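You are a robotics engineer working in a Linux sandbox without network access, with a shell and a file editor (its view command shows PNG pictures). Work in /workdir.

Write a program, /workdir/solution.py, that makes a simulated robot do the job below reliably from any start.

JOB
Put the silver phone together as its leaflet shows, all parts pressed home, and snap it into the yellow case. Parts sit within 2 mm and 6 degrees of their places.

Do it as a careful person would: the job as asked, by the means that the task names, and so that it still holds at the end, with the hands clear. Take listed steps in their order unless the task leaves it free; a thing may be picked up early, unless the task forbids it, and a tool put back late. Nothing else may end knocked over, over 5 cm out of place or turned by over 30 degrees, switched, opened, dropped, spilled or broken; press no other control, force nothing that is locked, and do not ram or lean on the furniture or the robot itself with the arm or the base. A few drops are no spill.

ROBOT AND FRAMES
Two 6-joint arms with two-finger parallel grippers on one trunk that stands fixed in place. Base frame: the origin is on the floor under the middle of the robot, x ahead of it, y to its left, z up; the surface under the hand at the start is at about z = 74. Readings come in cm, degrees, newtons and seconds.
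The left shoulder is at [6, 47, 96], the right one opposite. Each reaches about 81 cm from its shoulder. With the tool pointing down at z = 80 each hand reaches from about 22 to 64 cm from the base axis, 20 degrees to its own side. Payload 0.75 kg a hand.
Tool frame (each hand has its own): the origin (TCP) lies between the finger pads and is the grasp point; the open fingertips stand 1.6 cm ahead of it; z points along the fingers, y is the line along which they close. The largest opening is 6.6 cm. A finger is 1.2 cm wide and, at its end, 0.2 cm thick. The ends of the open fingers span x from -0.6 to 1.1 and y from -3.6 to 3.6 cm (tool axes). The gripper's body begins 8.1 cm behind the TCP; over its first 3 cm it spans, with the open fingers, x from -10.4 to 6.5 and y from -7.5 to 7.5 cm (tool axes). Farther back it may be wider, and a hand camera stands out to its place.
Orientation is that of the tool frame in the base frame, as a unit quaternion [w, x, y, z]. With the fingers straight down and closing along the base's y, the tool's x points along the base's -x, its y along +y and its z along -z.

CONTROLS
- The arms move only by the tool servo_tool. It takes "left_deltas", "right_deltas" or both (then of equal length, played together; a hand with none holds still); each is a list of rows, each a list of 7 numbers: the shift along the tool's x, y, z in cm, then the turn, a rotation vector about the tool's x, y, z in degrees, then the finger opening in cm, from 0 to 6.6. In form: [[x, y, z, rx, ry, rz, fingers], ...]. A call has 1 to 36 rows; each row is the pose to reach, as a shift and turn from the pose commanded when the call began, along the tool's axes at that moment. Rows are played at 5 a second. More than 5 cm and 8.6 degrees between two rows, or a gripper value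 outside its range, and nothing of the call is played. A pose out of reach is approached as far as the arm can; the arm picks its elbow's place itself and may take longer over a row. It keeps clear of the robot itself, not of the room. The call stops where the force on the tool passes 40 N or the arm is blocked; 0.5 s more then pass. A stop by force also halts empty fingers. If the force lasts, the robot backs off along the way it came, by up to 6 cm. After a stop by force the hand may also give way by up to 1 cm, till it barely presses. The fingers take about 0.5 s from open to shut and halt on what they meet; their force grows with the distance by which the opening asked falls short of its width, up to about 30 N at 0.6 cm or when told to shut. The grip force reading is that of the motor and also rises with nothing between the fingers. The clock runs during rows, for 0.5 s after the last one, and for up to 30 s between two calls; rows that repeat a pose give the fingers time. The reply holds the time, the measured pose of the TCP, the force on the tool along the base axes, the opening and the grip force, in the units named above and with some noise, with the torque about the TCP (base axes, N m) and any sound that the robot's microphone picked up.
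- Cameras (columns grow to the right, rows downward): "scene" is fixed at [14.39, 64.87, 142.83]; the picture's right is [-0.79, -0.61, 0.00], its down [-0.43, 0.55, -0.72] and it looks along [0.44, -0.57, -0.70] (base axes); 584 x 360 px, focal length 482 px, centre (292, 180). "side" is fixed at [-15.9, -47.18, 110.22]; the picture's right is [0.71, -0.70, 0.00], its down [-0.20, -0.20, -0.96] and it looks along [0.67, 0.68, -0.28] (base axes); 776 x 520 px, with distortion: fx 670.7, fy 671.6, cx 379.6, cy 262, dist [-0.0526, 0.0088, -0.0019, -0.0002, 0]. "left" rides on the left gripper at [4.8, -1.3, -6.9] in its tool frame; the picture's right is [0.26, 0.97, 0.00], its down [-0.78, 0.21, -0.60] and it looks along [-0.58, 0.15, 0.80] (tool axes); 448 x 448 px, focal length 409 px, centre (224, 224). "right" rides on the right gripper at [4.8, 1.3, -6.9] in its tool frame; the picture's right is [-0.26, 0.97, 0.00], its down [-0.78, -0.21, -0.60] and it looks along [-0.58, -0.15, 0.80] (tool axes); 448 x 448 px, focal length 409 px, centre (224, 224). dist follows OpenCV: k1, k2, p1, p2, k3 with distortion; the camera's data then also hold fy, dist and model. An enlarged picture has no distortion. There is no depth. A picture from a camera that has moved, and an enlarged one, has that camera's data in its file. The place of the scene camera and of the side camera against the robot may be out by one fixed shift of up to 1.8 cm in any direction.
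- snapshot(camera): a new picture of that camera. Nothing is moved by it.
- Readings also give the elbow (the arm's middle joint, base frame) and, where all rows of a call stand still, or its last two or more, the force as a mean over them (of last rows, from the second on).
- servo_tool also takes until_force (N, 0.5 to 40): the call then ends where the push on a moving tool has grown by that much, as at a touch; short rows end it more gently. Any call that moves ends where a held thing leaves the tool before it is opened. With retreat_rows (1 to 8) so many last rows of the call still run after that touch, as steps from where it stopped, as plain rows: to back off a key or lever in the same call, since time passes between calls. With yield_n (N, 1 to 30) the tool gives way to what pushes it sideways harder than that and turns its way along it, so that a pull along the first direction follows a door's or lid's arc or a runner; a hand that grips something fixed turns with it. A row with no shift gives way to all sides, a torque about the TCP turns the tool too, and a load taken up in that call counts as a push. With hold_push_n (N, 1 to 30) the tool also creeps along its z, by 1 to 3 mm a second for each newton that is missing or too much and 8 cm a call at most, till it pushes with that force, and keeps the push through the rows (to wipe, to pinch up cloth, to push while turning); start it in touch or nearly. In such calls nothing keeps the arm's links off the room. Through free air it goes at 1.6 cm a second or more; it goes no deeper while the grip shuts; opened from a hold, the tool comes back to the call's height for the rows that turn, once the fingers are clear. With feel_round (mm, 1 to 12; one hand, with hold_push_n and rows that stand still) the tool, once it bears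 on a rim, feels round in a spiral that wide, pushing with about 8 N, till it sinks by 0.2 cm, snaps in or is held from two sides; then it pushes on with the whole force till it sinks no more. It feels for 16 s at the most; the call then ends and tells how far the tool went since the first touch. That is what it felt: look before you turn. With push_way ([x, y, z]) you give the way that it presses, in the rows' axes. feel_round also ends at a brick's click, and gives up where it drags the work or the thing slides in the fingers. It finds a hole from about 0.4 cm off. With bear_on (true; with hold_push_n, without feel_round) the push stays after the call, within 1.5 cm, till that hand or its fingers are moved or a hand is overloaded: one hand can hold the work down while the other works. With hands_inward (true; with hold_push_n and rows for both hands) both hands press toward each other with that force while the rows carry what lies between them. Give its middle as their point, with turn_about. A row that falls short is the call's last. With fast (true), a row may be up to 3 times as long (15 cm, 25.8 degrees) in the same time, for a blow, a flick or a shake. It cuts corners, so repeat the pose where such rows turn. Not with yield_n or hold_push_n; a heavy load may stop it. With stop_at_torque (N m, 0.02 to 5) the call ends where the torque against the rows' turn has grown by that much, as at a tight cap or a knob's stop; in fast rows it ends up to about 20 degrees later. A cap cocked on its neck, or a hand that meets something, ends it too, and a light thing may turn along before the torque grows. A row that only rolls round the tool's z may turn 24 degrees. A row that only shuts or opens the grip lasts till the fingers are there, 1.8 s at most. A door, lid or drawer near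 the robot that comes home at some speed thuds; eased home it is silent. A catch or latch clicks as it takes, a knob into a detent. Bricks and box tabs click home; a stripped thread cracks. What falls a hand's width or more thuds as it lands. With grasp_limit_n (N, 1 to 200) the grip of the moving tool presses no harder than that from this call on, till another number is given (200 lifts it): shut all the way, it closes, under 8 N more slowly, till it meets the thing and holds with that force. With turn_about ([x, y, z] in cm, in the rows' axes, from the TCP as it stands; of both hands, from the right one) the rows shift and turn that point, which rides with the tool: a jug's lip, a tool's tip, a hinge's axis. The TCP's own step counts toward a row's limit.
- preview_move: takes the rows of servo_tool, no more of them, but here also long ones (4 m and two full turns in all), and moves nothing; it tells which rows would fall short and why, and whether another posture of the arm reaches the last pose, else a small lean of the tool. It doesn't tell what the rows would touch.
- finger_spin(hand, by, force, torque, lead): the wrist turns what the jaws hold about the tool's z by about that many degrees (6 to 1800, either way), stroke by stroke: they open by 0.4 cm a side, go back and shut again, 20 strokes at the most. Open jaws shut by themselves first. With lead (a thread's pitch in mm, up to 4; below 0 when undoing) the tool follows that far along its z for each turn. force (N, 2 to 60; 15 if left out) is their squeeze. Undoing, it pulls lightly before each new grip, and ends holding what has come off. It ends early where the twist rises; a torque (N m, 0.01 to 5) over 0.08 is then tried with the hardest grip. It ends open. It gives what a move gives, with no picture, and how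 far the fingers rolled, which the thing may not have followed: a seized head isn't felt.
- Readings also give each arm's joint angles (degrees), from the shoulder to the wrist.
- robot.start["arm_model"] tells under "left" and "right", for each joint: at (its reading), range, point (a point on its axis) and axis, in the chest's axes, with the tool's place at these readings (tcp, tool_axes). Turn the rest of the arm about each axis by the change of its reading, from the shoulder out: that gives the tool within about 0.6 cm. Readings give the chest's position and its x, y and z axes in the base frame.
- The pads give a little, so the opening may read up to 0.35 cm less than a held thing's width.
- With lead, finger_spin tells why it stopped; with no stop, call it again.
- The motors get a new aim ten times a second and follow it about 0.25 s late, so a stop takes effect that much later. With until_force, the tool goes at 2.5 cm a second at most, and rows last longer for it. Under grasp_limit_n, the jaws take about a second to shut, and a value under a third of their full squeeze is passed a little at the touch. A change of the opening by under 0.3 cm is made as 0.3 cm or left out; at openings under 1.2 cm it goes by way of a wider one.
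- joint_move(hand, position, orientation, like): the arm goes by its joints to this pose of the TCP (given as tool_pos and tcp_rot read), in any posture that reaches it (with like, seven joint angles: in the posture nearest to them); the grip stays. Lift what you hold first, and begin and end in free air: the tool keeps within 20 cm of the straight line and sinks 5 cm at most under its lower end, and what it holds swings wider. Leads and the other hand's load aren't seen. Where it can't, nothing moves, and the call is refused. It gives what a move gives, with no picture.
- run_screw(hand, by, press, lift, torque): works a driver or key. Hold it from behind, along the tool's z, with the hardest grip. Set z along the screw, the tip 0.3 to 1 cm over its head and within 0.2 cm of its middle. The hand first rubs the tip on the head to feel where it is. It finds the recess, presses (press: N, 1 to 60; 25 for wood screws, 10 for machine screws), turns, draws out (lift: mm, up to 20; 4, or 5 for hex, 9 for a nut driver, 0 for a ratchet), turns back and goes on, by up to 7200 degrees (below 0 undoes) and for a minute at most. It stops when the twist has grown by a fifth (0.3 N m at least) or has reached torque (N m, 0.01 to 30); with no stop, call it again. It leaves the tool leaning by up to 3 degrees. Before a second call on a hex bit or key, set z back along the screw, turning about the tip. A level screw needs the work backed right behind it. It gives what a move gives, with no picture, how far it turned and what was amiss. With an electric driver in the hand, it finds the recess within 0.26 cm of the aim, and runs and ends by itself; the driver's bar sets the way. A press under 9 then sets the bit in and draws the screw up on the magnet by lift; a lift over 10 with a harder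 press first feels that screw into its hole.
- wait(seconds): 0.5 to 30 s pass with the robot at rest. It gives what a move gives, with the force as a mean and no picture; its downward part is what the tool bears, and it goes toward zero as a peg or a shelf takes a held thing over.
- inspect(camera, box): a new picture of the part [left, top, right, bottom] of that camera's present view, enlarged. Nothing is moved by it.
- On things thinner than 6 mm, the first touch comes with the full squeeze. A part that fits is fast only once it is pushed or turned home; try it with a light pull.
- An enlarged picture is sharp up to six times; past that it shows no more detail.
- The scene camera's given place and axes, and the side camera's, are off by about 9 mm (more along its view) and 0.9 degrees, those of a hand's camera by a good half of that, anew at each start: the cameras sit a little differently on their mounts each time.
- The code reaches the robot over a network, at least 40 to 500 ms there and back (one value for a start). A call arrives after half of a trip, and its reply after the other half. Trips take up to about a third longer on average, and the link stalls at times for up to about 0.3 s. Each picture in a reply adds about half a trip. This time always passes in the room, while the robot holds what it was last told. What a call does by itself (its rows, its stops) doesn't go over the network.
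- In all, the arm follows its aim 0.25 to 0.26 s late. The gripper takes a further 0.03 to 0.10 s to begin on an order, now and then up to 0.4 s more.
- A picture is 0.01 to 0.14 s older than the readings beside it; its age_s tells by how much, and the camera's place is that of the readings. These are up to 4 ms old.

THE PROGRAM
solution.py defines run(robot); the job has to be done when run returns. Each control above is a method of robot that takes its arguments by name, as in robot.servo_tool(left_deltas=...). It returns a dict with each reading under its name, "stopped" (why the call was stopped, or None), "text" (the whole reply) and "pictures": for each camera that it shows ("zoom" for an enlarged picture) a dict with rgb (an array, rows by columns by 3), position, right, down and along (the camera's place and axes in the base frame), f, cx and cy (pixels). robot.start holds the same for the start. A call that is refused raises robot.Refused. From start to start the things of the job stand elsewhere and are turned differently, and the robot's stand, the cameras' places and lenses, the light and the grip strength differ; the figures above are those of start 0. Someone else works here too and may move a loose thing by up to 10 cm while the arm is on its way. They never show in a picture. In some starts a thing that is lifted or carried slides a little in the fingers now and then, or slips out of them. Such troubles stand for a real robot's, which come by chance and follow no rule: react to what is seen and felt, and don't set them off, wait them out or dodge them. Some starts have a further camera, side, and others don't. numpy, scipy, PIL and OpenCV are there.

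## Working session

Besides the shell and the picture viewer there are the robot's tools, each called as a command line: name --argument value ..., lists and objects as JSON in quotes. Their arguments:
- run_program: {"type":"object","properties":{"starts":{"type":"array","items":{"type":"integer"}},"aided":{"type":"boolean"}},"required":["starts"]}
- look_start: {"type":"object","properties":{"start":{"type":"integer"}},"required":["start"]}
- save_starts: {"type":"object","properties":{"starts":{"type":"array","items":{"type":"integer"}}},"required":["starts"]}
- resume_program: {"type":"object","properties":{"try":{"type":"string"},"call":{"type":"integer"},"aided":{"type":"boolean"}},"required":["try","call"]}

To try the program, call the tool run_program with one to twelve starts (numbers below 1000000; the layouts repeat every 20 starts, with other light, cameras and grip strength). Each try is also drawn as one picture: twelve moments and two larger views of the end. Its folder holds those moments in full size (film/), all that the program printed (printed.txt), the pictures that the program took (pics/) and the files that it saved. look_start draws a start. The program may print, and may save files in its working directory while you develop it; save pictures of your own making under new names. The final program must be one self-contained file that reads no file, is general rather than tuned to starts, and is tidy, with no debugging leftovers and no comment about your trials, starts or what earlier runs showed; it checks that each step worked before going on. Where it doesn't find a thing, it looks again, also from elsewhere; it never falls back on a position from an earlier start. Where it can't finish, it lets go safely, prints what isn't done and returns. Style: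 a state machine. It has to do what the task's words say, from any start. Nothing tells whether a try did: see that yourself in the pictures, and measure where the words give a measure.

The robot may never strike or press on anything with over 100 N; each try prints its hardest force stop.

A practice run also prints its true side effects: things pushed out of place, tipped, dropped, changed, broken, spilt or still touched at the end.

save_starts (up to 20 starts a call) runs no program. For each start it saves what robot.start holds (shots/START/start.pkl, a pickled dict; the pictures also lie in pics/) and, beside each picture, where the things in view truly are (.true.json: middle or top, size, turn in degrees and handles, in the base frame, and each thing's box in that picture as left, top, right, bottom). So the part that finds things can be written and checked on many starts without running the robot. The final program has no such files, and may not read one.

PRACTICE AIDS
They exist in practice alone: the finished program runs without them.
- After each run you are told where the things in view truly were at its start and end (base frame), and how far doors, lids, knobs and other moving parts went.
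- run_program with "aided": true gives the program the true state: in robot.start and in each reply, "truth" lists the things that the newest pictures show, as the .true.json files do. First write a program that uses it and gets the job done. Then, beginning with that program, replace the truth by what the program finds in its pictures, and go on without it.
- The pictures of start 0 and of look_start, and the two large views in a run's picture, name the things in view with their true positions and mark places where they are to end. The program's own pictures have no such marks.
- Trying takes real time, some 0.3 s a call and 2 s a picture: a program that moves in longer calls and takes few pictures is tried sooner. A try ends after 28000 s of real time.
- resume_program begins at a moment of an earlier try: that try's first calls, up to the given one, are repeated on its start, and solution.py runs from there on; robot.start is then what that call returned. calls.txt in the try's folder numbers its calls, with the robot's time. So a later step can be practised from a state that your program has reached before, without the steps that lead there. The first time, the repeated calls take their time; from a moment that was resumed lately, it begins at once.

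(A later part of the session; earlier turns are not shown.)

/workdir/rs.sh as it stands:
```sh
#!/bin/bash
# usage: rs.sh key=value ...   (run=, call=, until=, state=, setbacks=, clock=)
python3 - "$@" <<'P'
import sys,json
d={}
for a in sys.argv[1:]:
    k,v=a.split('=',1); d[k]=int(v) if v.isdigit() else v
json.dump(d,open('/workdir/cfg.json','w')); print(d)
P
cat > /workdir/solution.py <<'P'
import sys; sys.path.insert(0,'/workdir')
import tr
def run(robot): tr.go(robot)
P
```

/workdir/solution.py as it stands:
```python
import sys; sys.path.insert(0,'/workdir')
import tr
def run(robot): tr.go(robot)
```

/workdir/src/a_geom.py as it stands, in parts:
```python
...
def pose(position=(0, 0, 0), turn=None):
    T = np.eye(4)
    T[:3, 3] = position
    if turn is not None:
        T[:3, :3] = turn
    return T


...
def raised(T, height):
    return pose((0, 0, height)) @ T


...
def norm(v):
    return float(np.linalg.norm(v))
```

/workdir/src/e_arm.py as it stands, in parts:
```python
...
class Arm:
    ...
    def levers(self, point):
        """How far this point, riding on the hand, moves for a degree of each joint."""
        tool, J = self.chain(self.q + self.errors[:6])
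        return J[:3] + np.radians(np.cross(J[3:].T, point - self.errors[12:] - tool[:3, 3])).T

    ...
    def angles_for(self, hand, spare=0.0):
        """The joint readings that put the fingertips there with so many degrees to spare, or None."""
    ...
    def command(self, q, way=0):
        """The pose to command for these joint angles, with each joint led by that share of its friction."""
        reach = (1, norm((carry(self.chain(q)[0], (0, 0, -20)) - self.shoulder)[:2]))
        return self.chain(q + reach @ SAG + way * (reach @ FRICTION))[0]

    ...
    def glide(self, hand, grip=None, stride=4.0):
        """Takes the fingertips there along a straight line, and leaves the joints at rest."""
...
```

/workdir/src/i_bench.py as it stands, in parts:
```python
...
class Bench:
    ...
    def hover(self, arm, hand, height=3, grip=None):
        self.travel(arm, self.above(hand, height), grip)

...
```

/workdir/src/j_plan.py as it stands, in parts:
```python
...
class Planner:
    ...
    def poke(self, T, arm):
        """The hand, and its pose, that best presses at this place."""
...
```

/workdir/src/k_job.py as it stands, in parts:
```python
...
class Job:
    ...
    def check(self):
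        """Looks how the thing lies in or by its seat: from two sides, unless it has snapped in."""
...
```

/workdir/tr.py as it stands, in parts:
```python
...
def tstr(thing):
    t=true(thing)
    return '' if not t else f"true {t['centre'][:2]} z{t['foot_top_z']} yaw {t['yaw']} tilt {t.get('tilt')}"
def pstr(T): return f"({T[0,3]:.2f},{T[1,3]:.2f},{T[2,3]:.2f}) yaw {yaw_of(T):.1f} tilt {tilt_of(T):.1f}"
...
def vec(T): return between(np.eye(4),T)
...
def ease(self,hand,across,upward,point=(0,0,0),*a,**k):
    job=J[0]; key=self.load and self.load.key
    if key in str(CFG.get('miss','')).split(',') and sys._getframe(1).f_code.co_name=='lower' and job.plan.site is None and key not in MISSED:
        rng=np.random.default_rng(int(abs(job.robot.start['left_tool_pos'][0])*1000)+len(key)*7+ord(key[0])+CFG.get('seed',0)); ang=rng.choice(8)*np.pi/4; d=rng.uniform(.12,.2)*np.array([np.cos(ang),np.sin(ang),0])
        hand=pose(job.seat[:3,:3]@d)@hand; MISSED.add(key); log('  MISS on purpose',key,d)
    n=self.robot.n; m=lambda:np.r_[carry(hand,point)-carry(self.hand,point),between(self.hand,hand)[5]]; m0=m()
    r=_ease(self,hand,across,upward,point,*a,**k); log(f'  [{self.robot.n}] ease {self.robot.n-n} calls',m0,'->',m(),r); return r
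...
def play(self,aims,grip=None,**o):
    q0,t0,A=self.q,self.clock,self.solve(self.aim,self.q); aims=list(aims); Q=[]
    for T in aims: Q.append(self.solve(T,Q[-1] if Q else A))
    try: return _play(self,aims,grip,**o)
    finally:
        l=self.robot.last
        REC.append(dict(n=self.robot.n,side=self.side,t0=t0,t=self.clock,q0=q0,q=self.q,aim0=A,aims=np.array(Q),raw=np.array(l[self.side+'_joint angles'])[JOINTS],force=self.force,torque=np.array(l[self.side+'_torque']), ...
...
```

```bash
cd /workdir && cat > patch.py <<'P'
def drag(job,force,extra):
    thing=job.steps[0]; b=job.bench; lie=job.lie
    arm,hand=job.planner.poke(job.seat@pose((*lie[:2,3],lie[2,3]+thing.size[2])),job.arm); job.arm=arm
    way=-job.seat[:3,:3]@(lie[:3,3]*(1,1,0)); d=norm(way); way/=d
    b.hover(arm,hand,2.5,0); arm.glide(raised(hand,1.3),stride=1.2); arm.glide(raised(hand,.45),stride=.5); arm.ease(raised(hand,.35),.1,.25,turn=5)
    q=arm.angles_for(hand); Jt=np.degrees(arm.levers(hand[:3,3]).T); lead=Jt@(0,0,-1)/STIFFNESS
    go=lambda goals: arm.play([arm.command(g,np.clip((g-arm.q)/.4,-1,1)) for g in goals])
    go([q+p*lead for p in [*np.linspace(0,force,6),force]]); p0=arm.hand[:3,3].copy(); print('down',p0-hand[:3,3],arm.force)
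    for side in range(2,20,2):
        go([q+force*lead+side*Jt@way/STIFFNESS]*2); m=(arm.hand[:3,3]-p0); print(side,'moved %.2f dz %.2f'%(m@way,m[2]),arm.force)
        if m@way>d+extra: break
    q=arm.q; go([q+s*force*lead for s in (.6,.3,0)]); arm.glide(raised(arm.hand,2),stride=1)
    print('frame before',pstr(b.frame.T)); job.pressings=0; job.check(); print('LIE',vec(job.lie),'frame',pstr(b.frame.T),tstr(thing))
def experiment():
    del job.experiment
    print('LIE',vec(job.lie),tstr(job.steps[0]))
    drag(job,5,0.1)
    if norm(job.lie[:2,3])>0.07: drag(job,15,0.1)
    if norm(job.lie[:2,3])>0.07: drag(job,25,0.1)
job.experiment=experiment
P
./rs.sh run=066_start72 call=181 state=experiment
```

```text
{'run': '066_start72', 'call': 181, 'state': 'experiment'}
```

resume_program --try "066_start72" --call 181 --aided true

```text
start 72: the program ran to its end; ended at 337 s after 54 calls; force stops 0; side effects: none; picture: runs/067_start72/film.png
truly, at the start (base frame, cm): yellow phone case middle [44.7, 6.7, 74.4], turned -85.0 degrees; earpiece speaker middle [31.2, 35.9, 75.5], turned -21.0 degrees; square loudspeaker middle [32.3, -12.4, 75.5], turned -120.0 degrees; vibration motor middle [30.6, -17.6, 75.5], turned -28.0 degrees; silver phone frame middle [32.8, 7.4, 74.3], turned -91.0 degrees; green logic board middle [34.9, 23.3, 75.4], turned -111.0 degrees; steel shield lid middle [38.2, 27.9, 75.4], turned -97.0 degrees; camera module middle [39.6, 32.7, 75.5], turned -120.0 degrees; blue charging board middle [34.0, -7.1, 75.5], turned -100.0 degrees; slim red battery middle [24.4, 14.8, 74.2], turned -143.0 degrees; black touch screen middle [40.4, -15.0, 75.4], turned -111.0 degrees; square parts board middle [33.1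, 29.3, 74.6], turned -111.0 degrees; square parts board middle [37.1, -13.9, 74.6], turned -108.0 degrees; smartphone leaflet middle [67.4, 17.1, 87.3], turned -74.0 degrees; green plug middle [42.2, 57.1, 74.5], turned -90.0 degrees
truly, at the end (base frame, cm): yellow phone case middle [44.7, 6.7, 74.4], turned -85.0 degrees; earpiece speaker middle [31.4, 12.8, 74.4], turned -92.0 degrees; square loudspeaker middle [32.3, -12.4, 75.5], turned -120.0 degrees; vibration motor middle [30.6, -17.6, 75.5], turned -28.0 degrees; silver phone frame middle [32.7, 7.7, 74.3], turned -91.0 degrees; green logic board middle [32.7, 10.6, 74.3], turned -91.0 degrees; steel shield lid middle [32.6, 10.6, 74.5], turned -91.0 degrees; camera module middle [39.6, 32.8, 75.5], turned -120.0 degrees; blue charging board middle [34.0, -7.1, 75.5], turned -100.0 degrees; slim red battery middle [24.4, 14.8, 74.2], turned -143.0 degrees; black touch screen middle [40.4, -15.0, 75.4], turned -111.0 degrees; square parts board middle [33.1, 29.4, 74.6], turned -111.0 degrees; square parts board middle [37.1, -13.9, 74.6], turned -108.0 degrees; blue silicone pad middle [37.0, -48.8, 75.4], turned -88.0 degrees; smartphone leaflet middle [67.4, 17.1, 87.3], turned -74.0 degrees; open red phone middle [45.2, -48.8, 75.6], turned -93.0 degrees
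LIE [-0.01 -0.15  0.18 -4.35 -0.77 -1.69] true [31.4, 12.7] z[74.2, 74.7] yaw -93.0 tilt 4
down [ 0.03 -0.05 -0.07] [-1.3  0.3  8.1]
2 moved -0.02 dz -0.01 [-3.4  1.3  3.4]
4 moved 0.01 dz 0.01 [-2.6  1.6  2.7]
6 moved 0.18 dz 0.02 [-4.6  5.5  1.6]
8 moved 0.46 dz 0.10 [ 0.3 -1.8  1. ]
frame before (31.37,7.31,74.03) yaw -90.8 tilt 0.0
LIE [-0.02 -0.15  0.19 -4.09  0.39 -1.61] frame (31.32,7.40,74.03) yaw -90.8 tilt 0.0 true [31.4, 12.8] z[74.2, 74.7] yaw -93.0 tilt 4
down [ 0.03 -0.12 -0.11] [ 1.7 -3.7 18.1]
2 moved -0.01 dz 0.00 [ 3.1 -8.3 17.6]
4 moved 0.00 dz 0.00 [ 0.8 -4.3 15.5]
6 moved -0.00 dz 0.01 [-1.2 -2.5 13.4]
8 moved 0.01 dz 0.01 [-5.5  0.9 13.8]
10 moved 0.03 dz 0.01 [-4.1 -0.8 14.3]
12 moved 0.05 dz 0.01 [-6.3  0.7 14.3]
14 moved 0.20 dz -0.02 [-8.   2.9 12.3]
16 moved 0.28 dz -0.01 [-7.5  1.5 12. ]
frame before (31.32,7.40,74.03) yaw -90.8 tilt 0.0
LIE [-0.01 -0.15  0.12 -6.91 -0.17 -1.6 ] frame (31.32,7.44,74.03) yaw -90.7 tilt 0.0 true [31.4, 12.8] z[74.1, 74.7] yaw -92.0 tilt 7
down [-0.06 -0.04 -0.15] [ 2.3 -8.1 29. ]
2 moved 0.01 dz 0.01 [ 0.6 -6.4 27.3]
4 moved 0.01 dz 0.01 [-2.4 -3.7 26.1]
6 moved 0.01 dz 0.01 [-4.7 -1.2 21.6]
8 moved 0.02 dz 0.02 [-1.7 -5.4 21.9]
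10 moved 0.04 dz 0.03 [-5.6 -1.4 20.8]
12 moved 0.02 dz 0.01 [-5.  -5.9 25.2]
14 moved 0.03 dz 0.02 [-7.9 -0.9 22.3]
16 moved 0.04 dz 0.02 [-13.2   3.9  21.5]
18 moved 0.05 dz 0.02 [-12.6   2.1  23.7]
frame before (31.32,7.44,74.03) yaw -90.7 tilt 0.0
LIE [-0.01 -0.14  0.13 -6.92  0.59 -1.46] frame (31.31,7.44,74.03) yaw -90.9 tilt 0.0 true [31.4, 12.8] z[74.1, 74.7] yaw -92.0 tilt 7
Not done: earpiece, camera module, charging board, vibration motor, loudspeaker, battery, screen, phone
calls 235 pics 6 clock 337
```

```bash
cd /workdir && ls && wc -l src/*.py
```

```text
__pycache__
build.sh
cfg.json
dev.py
e1.py
e2.py
ed.py
ex.py
ld.py
ls.py
old
patch.py
patch_base.py
pics
rs.sh
runs
shots
show_truth.py
solution.py
src
start0
t1.py
t2.py
t20.py
t21.py
t3.py
t30.py
t31.py
t32.py
t33.py
t4.py
t40.py
t41.py
t42.py
t43.py
t44.py
t45.py
t46.py
t47.py
t48.py
t5.py
t50.py
t6.py
t7.py
t8.py
t9.py
tr.py
v
vs.py
vu.py
which.json
x1.py
x2.py
    74 src/a_geom.py
   275 src/b_vision.py
    61 src/c_fingers.py
   212 src/d_things.py
   255 src/e_arm.py
    61 src/f_map.py
    51 src/g_find.py
    67 src/h_chart.py
   350 src/i_bench.py
   219 src/j_plan.py
   377 src/k_job.py
  2002 total
```

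```bash
cd /workdir && cat src/k_job.py
```

```text
# ---------------------------------------------------------------- the job, as a state machine

SETBACKS = 12       # that are borne in one step
PRESSINGS = 3       # before a thing that won't go home is taken out again
SLIDES = 3          # before a thing that lies askew in its seat is lifted out
PUSHES = np.array([14, 21, 27])     # newtons with which a part is pressed, one after the other until it snaps in


class Job:
    """Each state is a method that does its share of the work and gives the next state."""

    def __init__(self, robot):
        self.robot, self.bench = robot, Bench(robot)
        self.planner = Planner(self.bench)
        self.steps = [*self.bench.parts, self.bench.frame]      # the things that have yet to go into their seats
        self.plan, self.origin = None, None
        self.arm, self.helper = self.bench.arms[0], None        # the arm at work, and the other one while their hands meet
        self.setbacks, self.fumbles, self.pressings, self.slides, self.seat_brought = 0, 0, 0, 0, False
        self.flush = False      # whether the last push went all the way
        self.seat = None        # the present step's seat as last seen
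        self.lie = None         # the thing's pose in the seat's axes, until it is touched

    def run(self, state=None):
        state = state or self.survey
        while state:
            try:
                state = state()
            except (Trouble, self.robot.Refused) as trouble:
                print("Setback:", trouble)
                self.setbacks += 6 if isinstance(trouble, Gone) else 1
                state = self.back_off if self.setbacks < SETBACKS + 9 else None
        print("Not done: " + ", ".join(thing.name for thing in self.steps) if self.steps else "The phone is put together and in its case.")

    def survey(self):
        self.bench.survey()
        return self.choose

    def choose(self):
        """Decides what is moved next: the thing whose turn it is, or one that is in its way or out of reach."""
        if not self.steps or self.setbacks >= SETBACKS:
            return self.finish
        bench, planner, thing = self.bench, self.planner, self.steps[0]
        for item in bench.loose:
            needed = item in (thing, thing.base)
            if item.lost and (needed or item.T is not None) or needed and item.half_seen and not bench.lying_on(item):
                bench.seek(item)
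        if self.lie is None and not thing.face_down and thing in bench.lying_on(thing.base):
            return self.check
        in_the_way = bench.lying_on(thing.base, thing) + bench.lying_on(thing)
        if in_the_way:
            self.plan = planner.set_aside(in_the_way[0])
        elif thing.face_down:
            self.plan = planner.pick_up(thing)
        else:
            seat_free = self.lie is None and not self.seat_brought
            self.plan = (seat_free and thing is bench.parts[0] and planner.bring_seat(self.steps, False)
                         or planner.transfer(thing, 12, reach=STEADY + 1)
                         or seat_free and planner.bring_seat(self.steps, True)
                         or planner.transfer(thing, 35, reach=STEADY + 1)
                         or planner.transfer(thing, 35) or planner.bring_thing(thing))
        if self.plan is None:
            thing.lost, thing.base.lost, self.lie = True, True, None
            raise Trouble("there is no way to move the " + thing.name)
        self.arm = self.plan.arm
        return self.size_up if self.plan.site is None and thing.wide and self.lie is None else self.grasp

    def size_up(self):
        """Measures a seat that the thing will hide from the camera, with the hand as it will be held there."""
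        thing, planned = self.plan.thing, self.plan.goal
        self.bench.hover(self.arm, planned @ self.plan.grasp.hand, 3, OPEN)
        self.seat = self.bench.measure(self.arm, thing.base, 2) @ thing.seat
        return self.grasp if norm(between(planned, self.seat)[:2]) < 1 else self.choose

    def grasp(self):
        bench, arm, thing, grasp = self.bench, self.arm, self.plan.thing, self.plan.grasp
        lie, self.lie = self.lie if thing is self.steps[0] else None, None
        mark, offset = (thing, np.eye(4)) if lie is None or thing.wide else (thing.base, thing.seat @ lie)      # what the camera goes by
        planned, play = thing.T, (grasp.opening - grasp.width) / 2
        shunned = self.planner.shunned
        shunned.append(planned @ grasp.hand)        # until it has worked
        bench.hover(arm, planned @ grasp.hand, 3, max(grasp.opening, 4.5))
        T = bench.measure(arm, mark, 2) @ offset
        if norm(between(planned, T) * (1, 1, 2, 0.15, 0.15, 0.1)) > 1.2 or bench.lying_on(thing):
            self.setbacks += 0.5
            shunned.pop()
            return self.choose
        over = lambda height: raised(T @ grasp.hand, height)
        arm.glide(over(thing.size[2] + 0.7), grasp.opening, 1.2)
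        T = bench.measure(arm, mark, 0.6, height=0.12 if mark.level else 0.25) @ offset
        if play > 0.3:
            arm.ease(over(thing.size[2] + 0.7), play / 2, 0.6, turn=2)
            arm.glide(over(0.05), stride=0.5)
        else:
            arm.glide(over(grasp.bite + 0.4), stride=0.5)
            arm.ease(over(grasp.bite + 0.25), 0.05, 0.1)
        for _ in range(3):
            arm.ease(over(0), min(0.12, play / 2), 0.05, turn=2, tries=12)
            T = bench.follow(arm, mark, T @ inv(offset)) @ offset
            miss = arm.hand[:3, 3] - over(0)[:3, 3]
            beside = norm(miss[:2]) < 0.2 and -0.1 < miss[2] < 0.065
            if beside or miss[2] > 0.25:
                break
        shunned[-1] = over(0)
        if not beside:
            raise Trouble("the fingers can't get beside the " + thing.name)
        arm.load, arm.held = thing, pose((0, between(over(0), arm.hand)[1], 0)) @ inv(arm.hand) @ T
        self.origin, self.fumbles = T, 0
        if self.plan.shove is not None:
            self.seat = T @ inv(lie)
            return self.slide
        arm.clasp(grasp, thing.squeeze)
        if not self.holding():
            raise Trouble("the fingers missed the " + thing.name)
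        covered = max(0, TRUNK_EDGE[0] - carry(T, thing.corners())[:, 0].min())
        if covered:
            arm.glide(pose((covered, 0, 0)) @ over(0.3), stride=0.8)
        arm.glide(pose((covered, 0, 0)) @ over(1.5), stride=0.8)
        bench.rise(arm)
        self.look_at_load(0.25)
        shunned.pop()
        return self.lower

    def slide(self):
        """Slides the thing into its seat, lightly pinched or pushed by one finger."""
        arm = self.arm
        self.slides += 1
        if self.plan.grasp.pinches:
            arm.jaws(0, grasp_limit_n=4)
        arm.ease(self.seat @ self.plan.shove @ inv(arm.held), 0.04, 0.06, arm.held[:3, 3], tries=10)
        self.let_go(raised(self.seat, 0.08))
        return self.check

    def holding(self):
        return self.arm.load is not None and self.arm.holds(self.plan.grasp.width)

    def look_at_load(self, half, picture=None):
        """Measures how the thing sits between the fingers, for it may have slid."""
        arm, thing = self.arm, self.arm.load
        if not self.holding():
            raise Trouble("the " + thing.name + " has slipped out")
        picture = picture or arm.look(carry(arm.hand @ arm.held, thing.corners(0.5)))
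        spread = (half, half, half / 2, 3, 3, 3)
        found = refine(picture, thing.shape, inv(arm.mount) @ arm.held, spread, half)
        if found.score < 0.8:
            plane, spread = camera_of(picture) @ inv(arm.mount) @ arm.held, (0.3, 0.3, 0.3, 9, 9, 3)
            fits = hunt(picture, thing, plane, 1.2, 4, (-0.3, 0, 0.2), spread)
            if max(fit_.score for fit_ in [found, *fits]) < 0.65:      # it may have swung round between the fingertips
                swings = [pose(turn=rot([0, side * angle, 0])) for angle in range(6, 45, 6) for side in (1, -1)]
                fits += [refine(picture, thing.shape, inv(arm.mount) @ swing @ arm.held, spread, 0.4) for swing in swings]
            found = max([found, *fits], key=lambda f: f.merit)
        if found.score < 0.55:
            raise Trouble("the " + thing.name + " can't be made out between the fingers")
        arm.held = arm.mount @ found.T

    def lower(self):
        """Brings the thing just over its seat or site, and lets it go there."""
        bench, arm, plan, thing = self.bench, self.arm, self.plan, self.plan.thing
        seating = plan.site is None
        if seating and thing.face_down:
            return self.offer
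        if seating and thing.base.lost:
            bench.seek(thing.base)
        goal = plan.goal
        over = lambda height: raised(goal, height) @ inv(arm.held)
        if seating:
            goal = self.seat = self.peek_at_seat(over(0))
        bench.hover(arm, over(0))
        self.look_at_load(0.15)
        if self.planner.strain(arm, over(0)) == math.inf and self.planner.strain(arm, goal @ plan.grasp.hand) < math.inf:
            return self.put_back
        height = self.planner.release_height(thing, over(0), plan.grasp.width, thing.drop if seating else 0.0) + 0.06
        arm.glide(over(height + 1.0), stride=1.2)
        arm.glide(over(height + 0.1), stride=0.5)
        across, turn = (0.055 if thing.snaps else 0.04, np.clip(2.5 / thing.size.max(), 0.25, 1.2)) if seating else (0.5, 5)
        for _ in range(6):
            if seating:
                picture = arm.look(carry(goal, thing.corners(1.5)))
                self.look_at_load(0.1, picture)
                if not thing.wide:
                    goal = bench.follow(arm, thing.base, goal @ inv(thing.seat), picture) @ thing.seat
            if arm.ease(over(height), across, 0.08, arm.held[:3, 3], turn, 10) < (0.13 if seating else 1):
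                break
            if arm.hand[2, 3] > over(height + 0.15)[2, 3]:
                raise Trouble("something is in the way of the " + thing.name)
        else:
            raise Trouble("the " + thing.name + " won't come to rest over its seat")
        self.let_go(raised(goal, 0.15 * seating), not seating)
        self.pressings = self.slides = 0
        if seating:
            return self.check
        bench.rise(arm)
        arm.jaws(OPEN)
        self.seat_brought = thing is self.steps[0].base
        bench.measure(arm, thing, 1.5)
        return self.choose

    def offer(self):
        """Holds a thing that lay face down out to the other hand."""
        giver = self.arm
        taker = next(arm for arm in self.bench.arms if arm is not giver)
        self.bench.park(taker)
        giving, taking = self.planner.meeting(giver, taker)
        giver.glide(raised(giver.hand, giving[2, 3] + 6 - giver.hand[2, 3]), stride=3)
        giver.glide(raised(backed(giving, 8), 6), stride=3)
        giver.glide(giving, stride=2)
        self.helper, taker.parked = taker, False
        taker.glide(raised(backed(taking, 8), 6), OPEN)
        taker.glide(backed(taking, 3.5), stride=2)
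        return self.take_over

    def take_over(self):
        """The other hand takes the thing from its face's side."""
        giver, taker, thing = self.arm, self.helper, self.plan.thing
        face = copy.copy(thing)
        face.turn_over()
        T = self.sight_face(face, giver.hand @ giver.held @ pose((0, 0, thing.size[2]), rot([180, 0, 0])), 1.5, 180)
        grasp = min(face.grasps, key=lambda way: way.cost + norm(between(taker.hand, T @ way.hand)[3:]) / 10)
        site = self.planner.resting_place(face, taker, grasp)
        for gap in (1.2, 0.6, 0, 0):
            taker.glide(backed(T @ grasp.hand, gap + 0.1), grasp.opening, 0.6)
            if taker.ease(backed(T @ grasp.hand, gap), 0.08 + gap / 10, 0.08 + gap / 10, turn=3) == math.inf:
                raise Trouble("the fingers can't get beside the " + thing.name)
            T = self.sight_face(face, T, 0.2 + gap / 3, 3)
        taker.clasp(grasp, thing.squeeze)
        if not taker.holds(grasp.width):
            raise Trouble("the fingers missed the " + thing.name)
        thing.turn_over()
        giver.load, taker.load, taker.held = None, thing, inv(taker.hand) @ T
        self.arm, self.helper, self.plan, self.origin = taker, giver, Plan(thing, taker, grasp, 0), site
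        self.part_hands()
        self.look_at_load(0.25)
        return self.lower if self.planner.serves(taker, self.plan.goal @ grasp.hand) else self.put_back

    def sight_face(self, face, T, half, swing):
        picture = self.helper.look(carry(T, face.corners(half)))
        fits = hunt(picture, face, T, half, swing, (-half / 2, 0, half / 2), (half, half, half, 4, 4, 4))
        if not fits or fits[0].score < 0.55:
            raise Trouble("the face of the " + face.name + " can't be made out")
        return camera_of(picture) @ fits[0].T

    def part_hands(self):
        """The helper lets go and draws back, and the arm at work turns its hand down again."""
        arm, helper, self.helper = self.arm, self.helper, None
        helper.jaws(helper.opening + 1.2)
        helper.glide(backed(helper.hand, 2), stride=1)
        helper.glide(raised(backed(helper.hand, 6), 6), OPEN)
        self.bench.park(helper)
        arm.glide(raised(backed(arm.hand, 8), 6), stride=3)
        arm.glide(flat(*arm.hand[:3, 3], 0) @ DOWN, stride=3)

    def peek_at_seat(self, hand):
        """Looks past the load at its seat. Under a wide one, the earlier and fuller view counts if the seat hasn't moved."""
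        bench, arm, thing = self.bench, self.arm, self.plan.thing
        bench.travel(arm, bench.vantage(arm, bench.above(hand), thing.base))
        seat = bench.measure(arm, thing.base, 2, arm.look(), height=0.14) @ thing.seat
        return self.seat if thing.wide and norm(between(self.seat, seat) * (1, 1, 0, 0, 0, 0.15)) < 0.3 else seat

    def let_go(self, T, level=False):
        arm, thing = self.arm, self.arm.load
        arm.jaws(max(arm.opening + LET_GO, 1.2))
        arm.load, self.flush = None, False
        self.bench.map.place(thing, T, FLAT if level else ADRIFT)
        thing.level = level
        arm.glide(raised(arm.hand, 1.5), stride=0.8)

    def check(self):
        """Looks how the thing lies in or by its seat: from two sides, unless it has snapped in."""
        bench, thing = self.bench, self.steps[0]
        self.arm, hand = self.planner.poke(thing.T @ pose((0, 0, thing.size[2])), self.arm)
        bench.hover(self.arm, hand, 2.5, OPEN)
        self.seat, found = bench.measure_in_seat(self.arm, thing)
        self.lie = found.T
        if self.snapped() and norm(self.lie[:2, 3]) < 0.6:
            return self.next_step
        if not thing.wide:
            bench.hover(self.arm, self.planner.other_side(self.arm, hand), 2.5)
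            self.seat, second = bench.measure_in_seat(self.arm, thing)
            self.lie = fuse(found, second)
        home = self.lies_within(0.15, 4, 0.6) and self.flush if thing.wide else self.lies_within(0.15, 5, 0.05) and self.pressings
        if home and not (thing.snaps and self.pressings < PRESSINGS):
            if thing.snaps:
                print("No snap was heard, but it sits flush:", thing.name)
            return self.next_step
        if self.pressings < PRESSINGS and (home or self.lies_within(*thing.slack * (1 + 0.18 * self.slides), 0.6)):
            return self.press
        return self.set_right

    def snapped(self):
        return sum(arm.snaps for arm in self.bench.arms) > 0

    def lies_within(self, offset, turn, height):
        lie = self.lie
        return np.abs(lie[:2, 3]).max() < offset and abs(yaw_of(lie)) < turn and lie[2, 3] < height and tilt_of(lie) < 18

    def set_right(self):
        """A thing with one edge in its seat is to be slid home. Any other is lifted out and laid in anew."""
        thing, lie = self.steps[0], self.lie
        print("Not yet in its seat:", thing.name)
        self.setbacks += 0.5
        if self.slides < SLIDES and self.lies_within(0.5, 10, 0.28):
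            level = flat(*lie[:3, 3], yaw_of(lie))
            thing.T = thing.base.T @ thing.seat @ level
            self.plan = self.planner.slide(thing, lie)
            if self.plan:
                self.arm, self.lie = self.plan.arm, level
                return self.grasp
        if self.pressings and not thing.snaps and self.lies_within(0.5, 10, 0.2):       # it is wedged, and would lift the phone
            return self.press if self.pressings < PRESSINGS else self.finish
        thing.T = thing.base.T @ thing.seat @ lie
        return self.choose

    def press(self):
        """Presses the thing home, harder and harder if it is one that snaps in."""
        thing = self.steps[0]
        forces = (PUSHES if thing.snaps else PUSHES[self.pressings:][:1]) + self.pressings
        self.pressings, self.flush, self.lie = self.pressings + 1, True, None
        for along in (0, -4, 4) if thing.wide and self.pressings > 1 else (0,):
            arm, hand = self.planner.poke(self.seat @ pose((along, 0, thing.size[2])), self.arm)
            self.arm = arm
            self.bench.hover(arm, hand, 2.5, 0)
            arm.glide(raised(hand, 1.3), stride=1.2)
            arm.glide(raised(hand, 0.45), stride=0.5)
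            arm.ease(raised(hand, 0.35), 0.1, 0.25, turn=5)
            self.flush &= arm.bear_down(hand, forces) < hand[2, 3] + 0.11
            arm.glide(raised(hand, 2), stride=1)
            if self.snapped():
                break
        thing.T = raised(thing.base.T @ thing.seat, 0.03)
        return self.check

    def next_step(self):
        thing = self.steps.pop(0)
        thing.base.take_in(thing)
        self.bench.loose.remove(thing)
        self.setbacks, self.pressings, self.seat_brought, self.lie, self.planner.shunned = 0, 0, False, None, []
        for arm in self.bench.arms:
            arm.snaps = 0
        print("Pressed home:", thing.name)
        return self.choose

    def back_off(self):
        """After a setback: gets the hand clear, and goes on with what it still holds or starts the move anew."""
        arm, thing, self.lie = self.arm, self.arm.load, None
        if self.bench.area is None:
            return self.survey
        if self.helper is not None:
            self.part_hands()
        if thing is not None and self.holding():
            self.bench.rise(arm)
            self.fumbles += 1
            return self.lower if self.fumbles < 3 and self.setbacks < SETBACKS else self.put_back
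        if thing is not None:
            thing.T, thing.lost, arm.load, self.flush = arm.hand @ arm.held, True, None, False
            arm.jaws(arm.opening + 0.6)
        self.bench.rise(arm)
        return self.choose

    def put_back(self):
        """Sets the thing down where it was taken. If it has swung round in the fingers, that turns it back."""
        arm, thing, hand = self.arm, self.arm.load, self.origin @ self.plan.grasp.hand
        self.setbacks += 0.5
        arm.glide(raised(arm.hand, 0.2 * thing.size.max()), stride=2)
        arm.glide(raised(hand, arm.hand[2, 3] - hand[2, 3]), stride=3)
        arm.glide(raised(hand, 0.2), stride=0.5)
        self.let_go(self.origin)
        thing.lost = True
        return self.choose

    def finish(self):
        for arm in self.bench.arms:
            self.bench.park(arm)


def run(robot):
    Job(robot).run()
```

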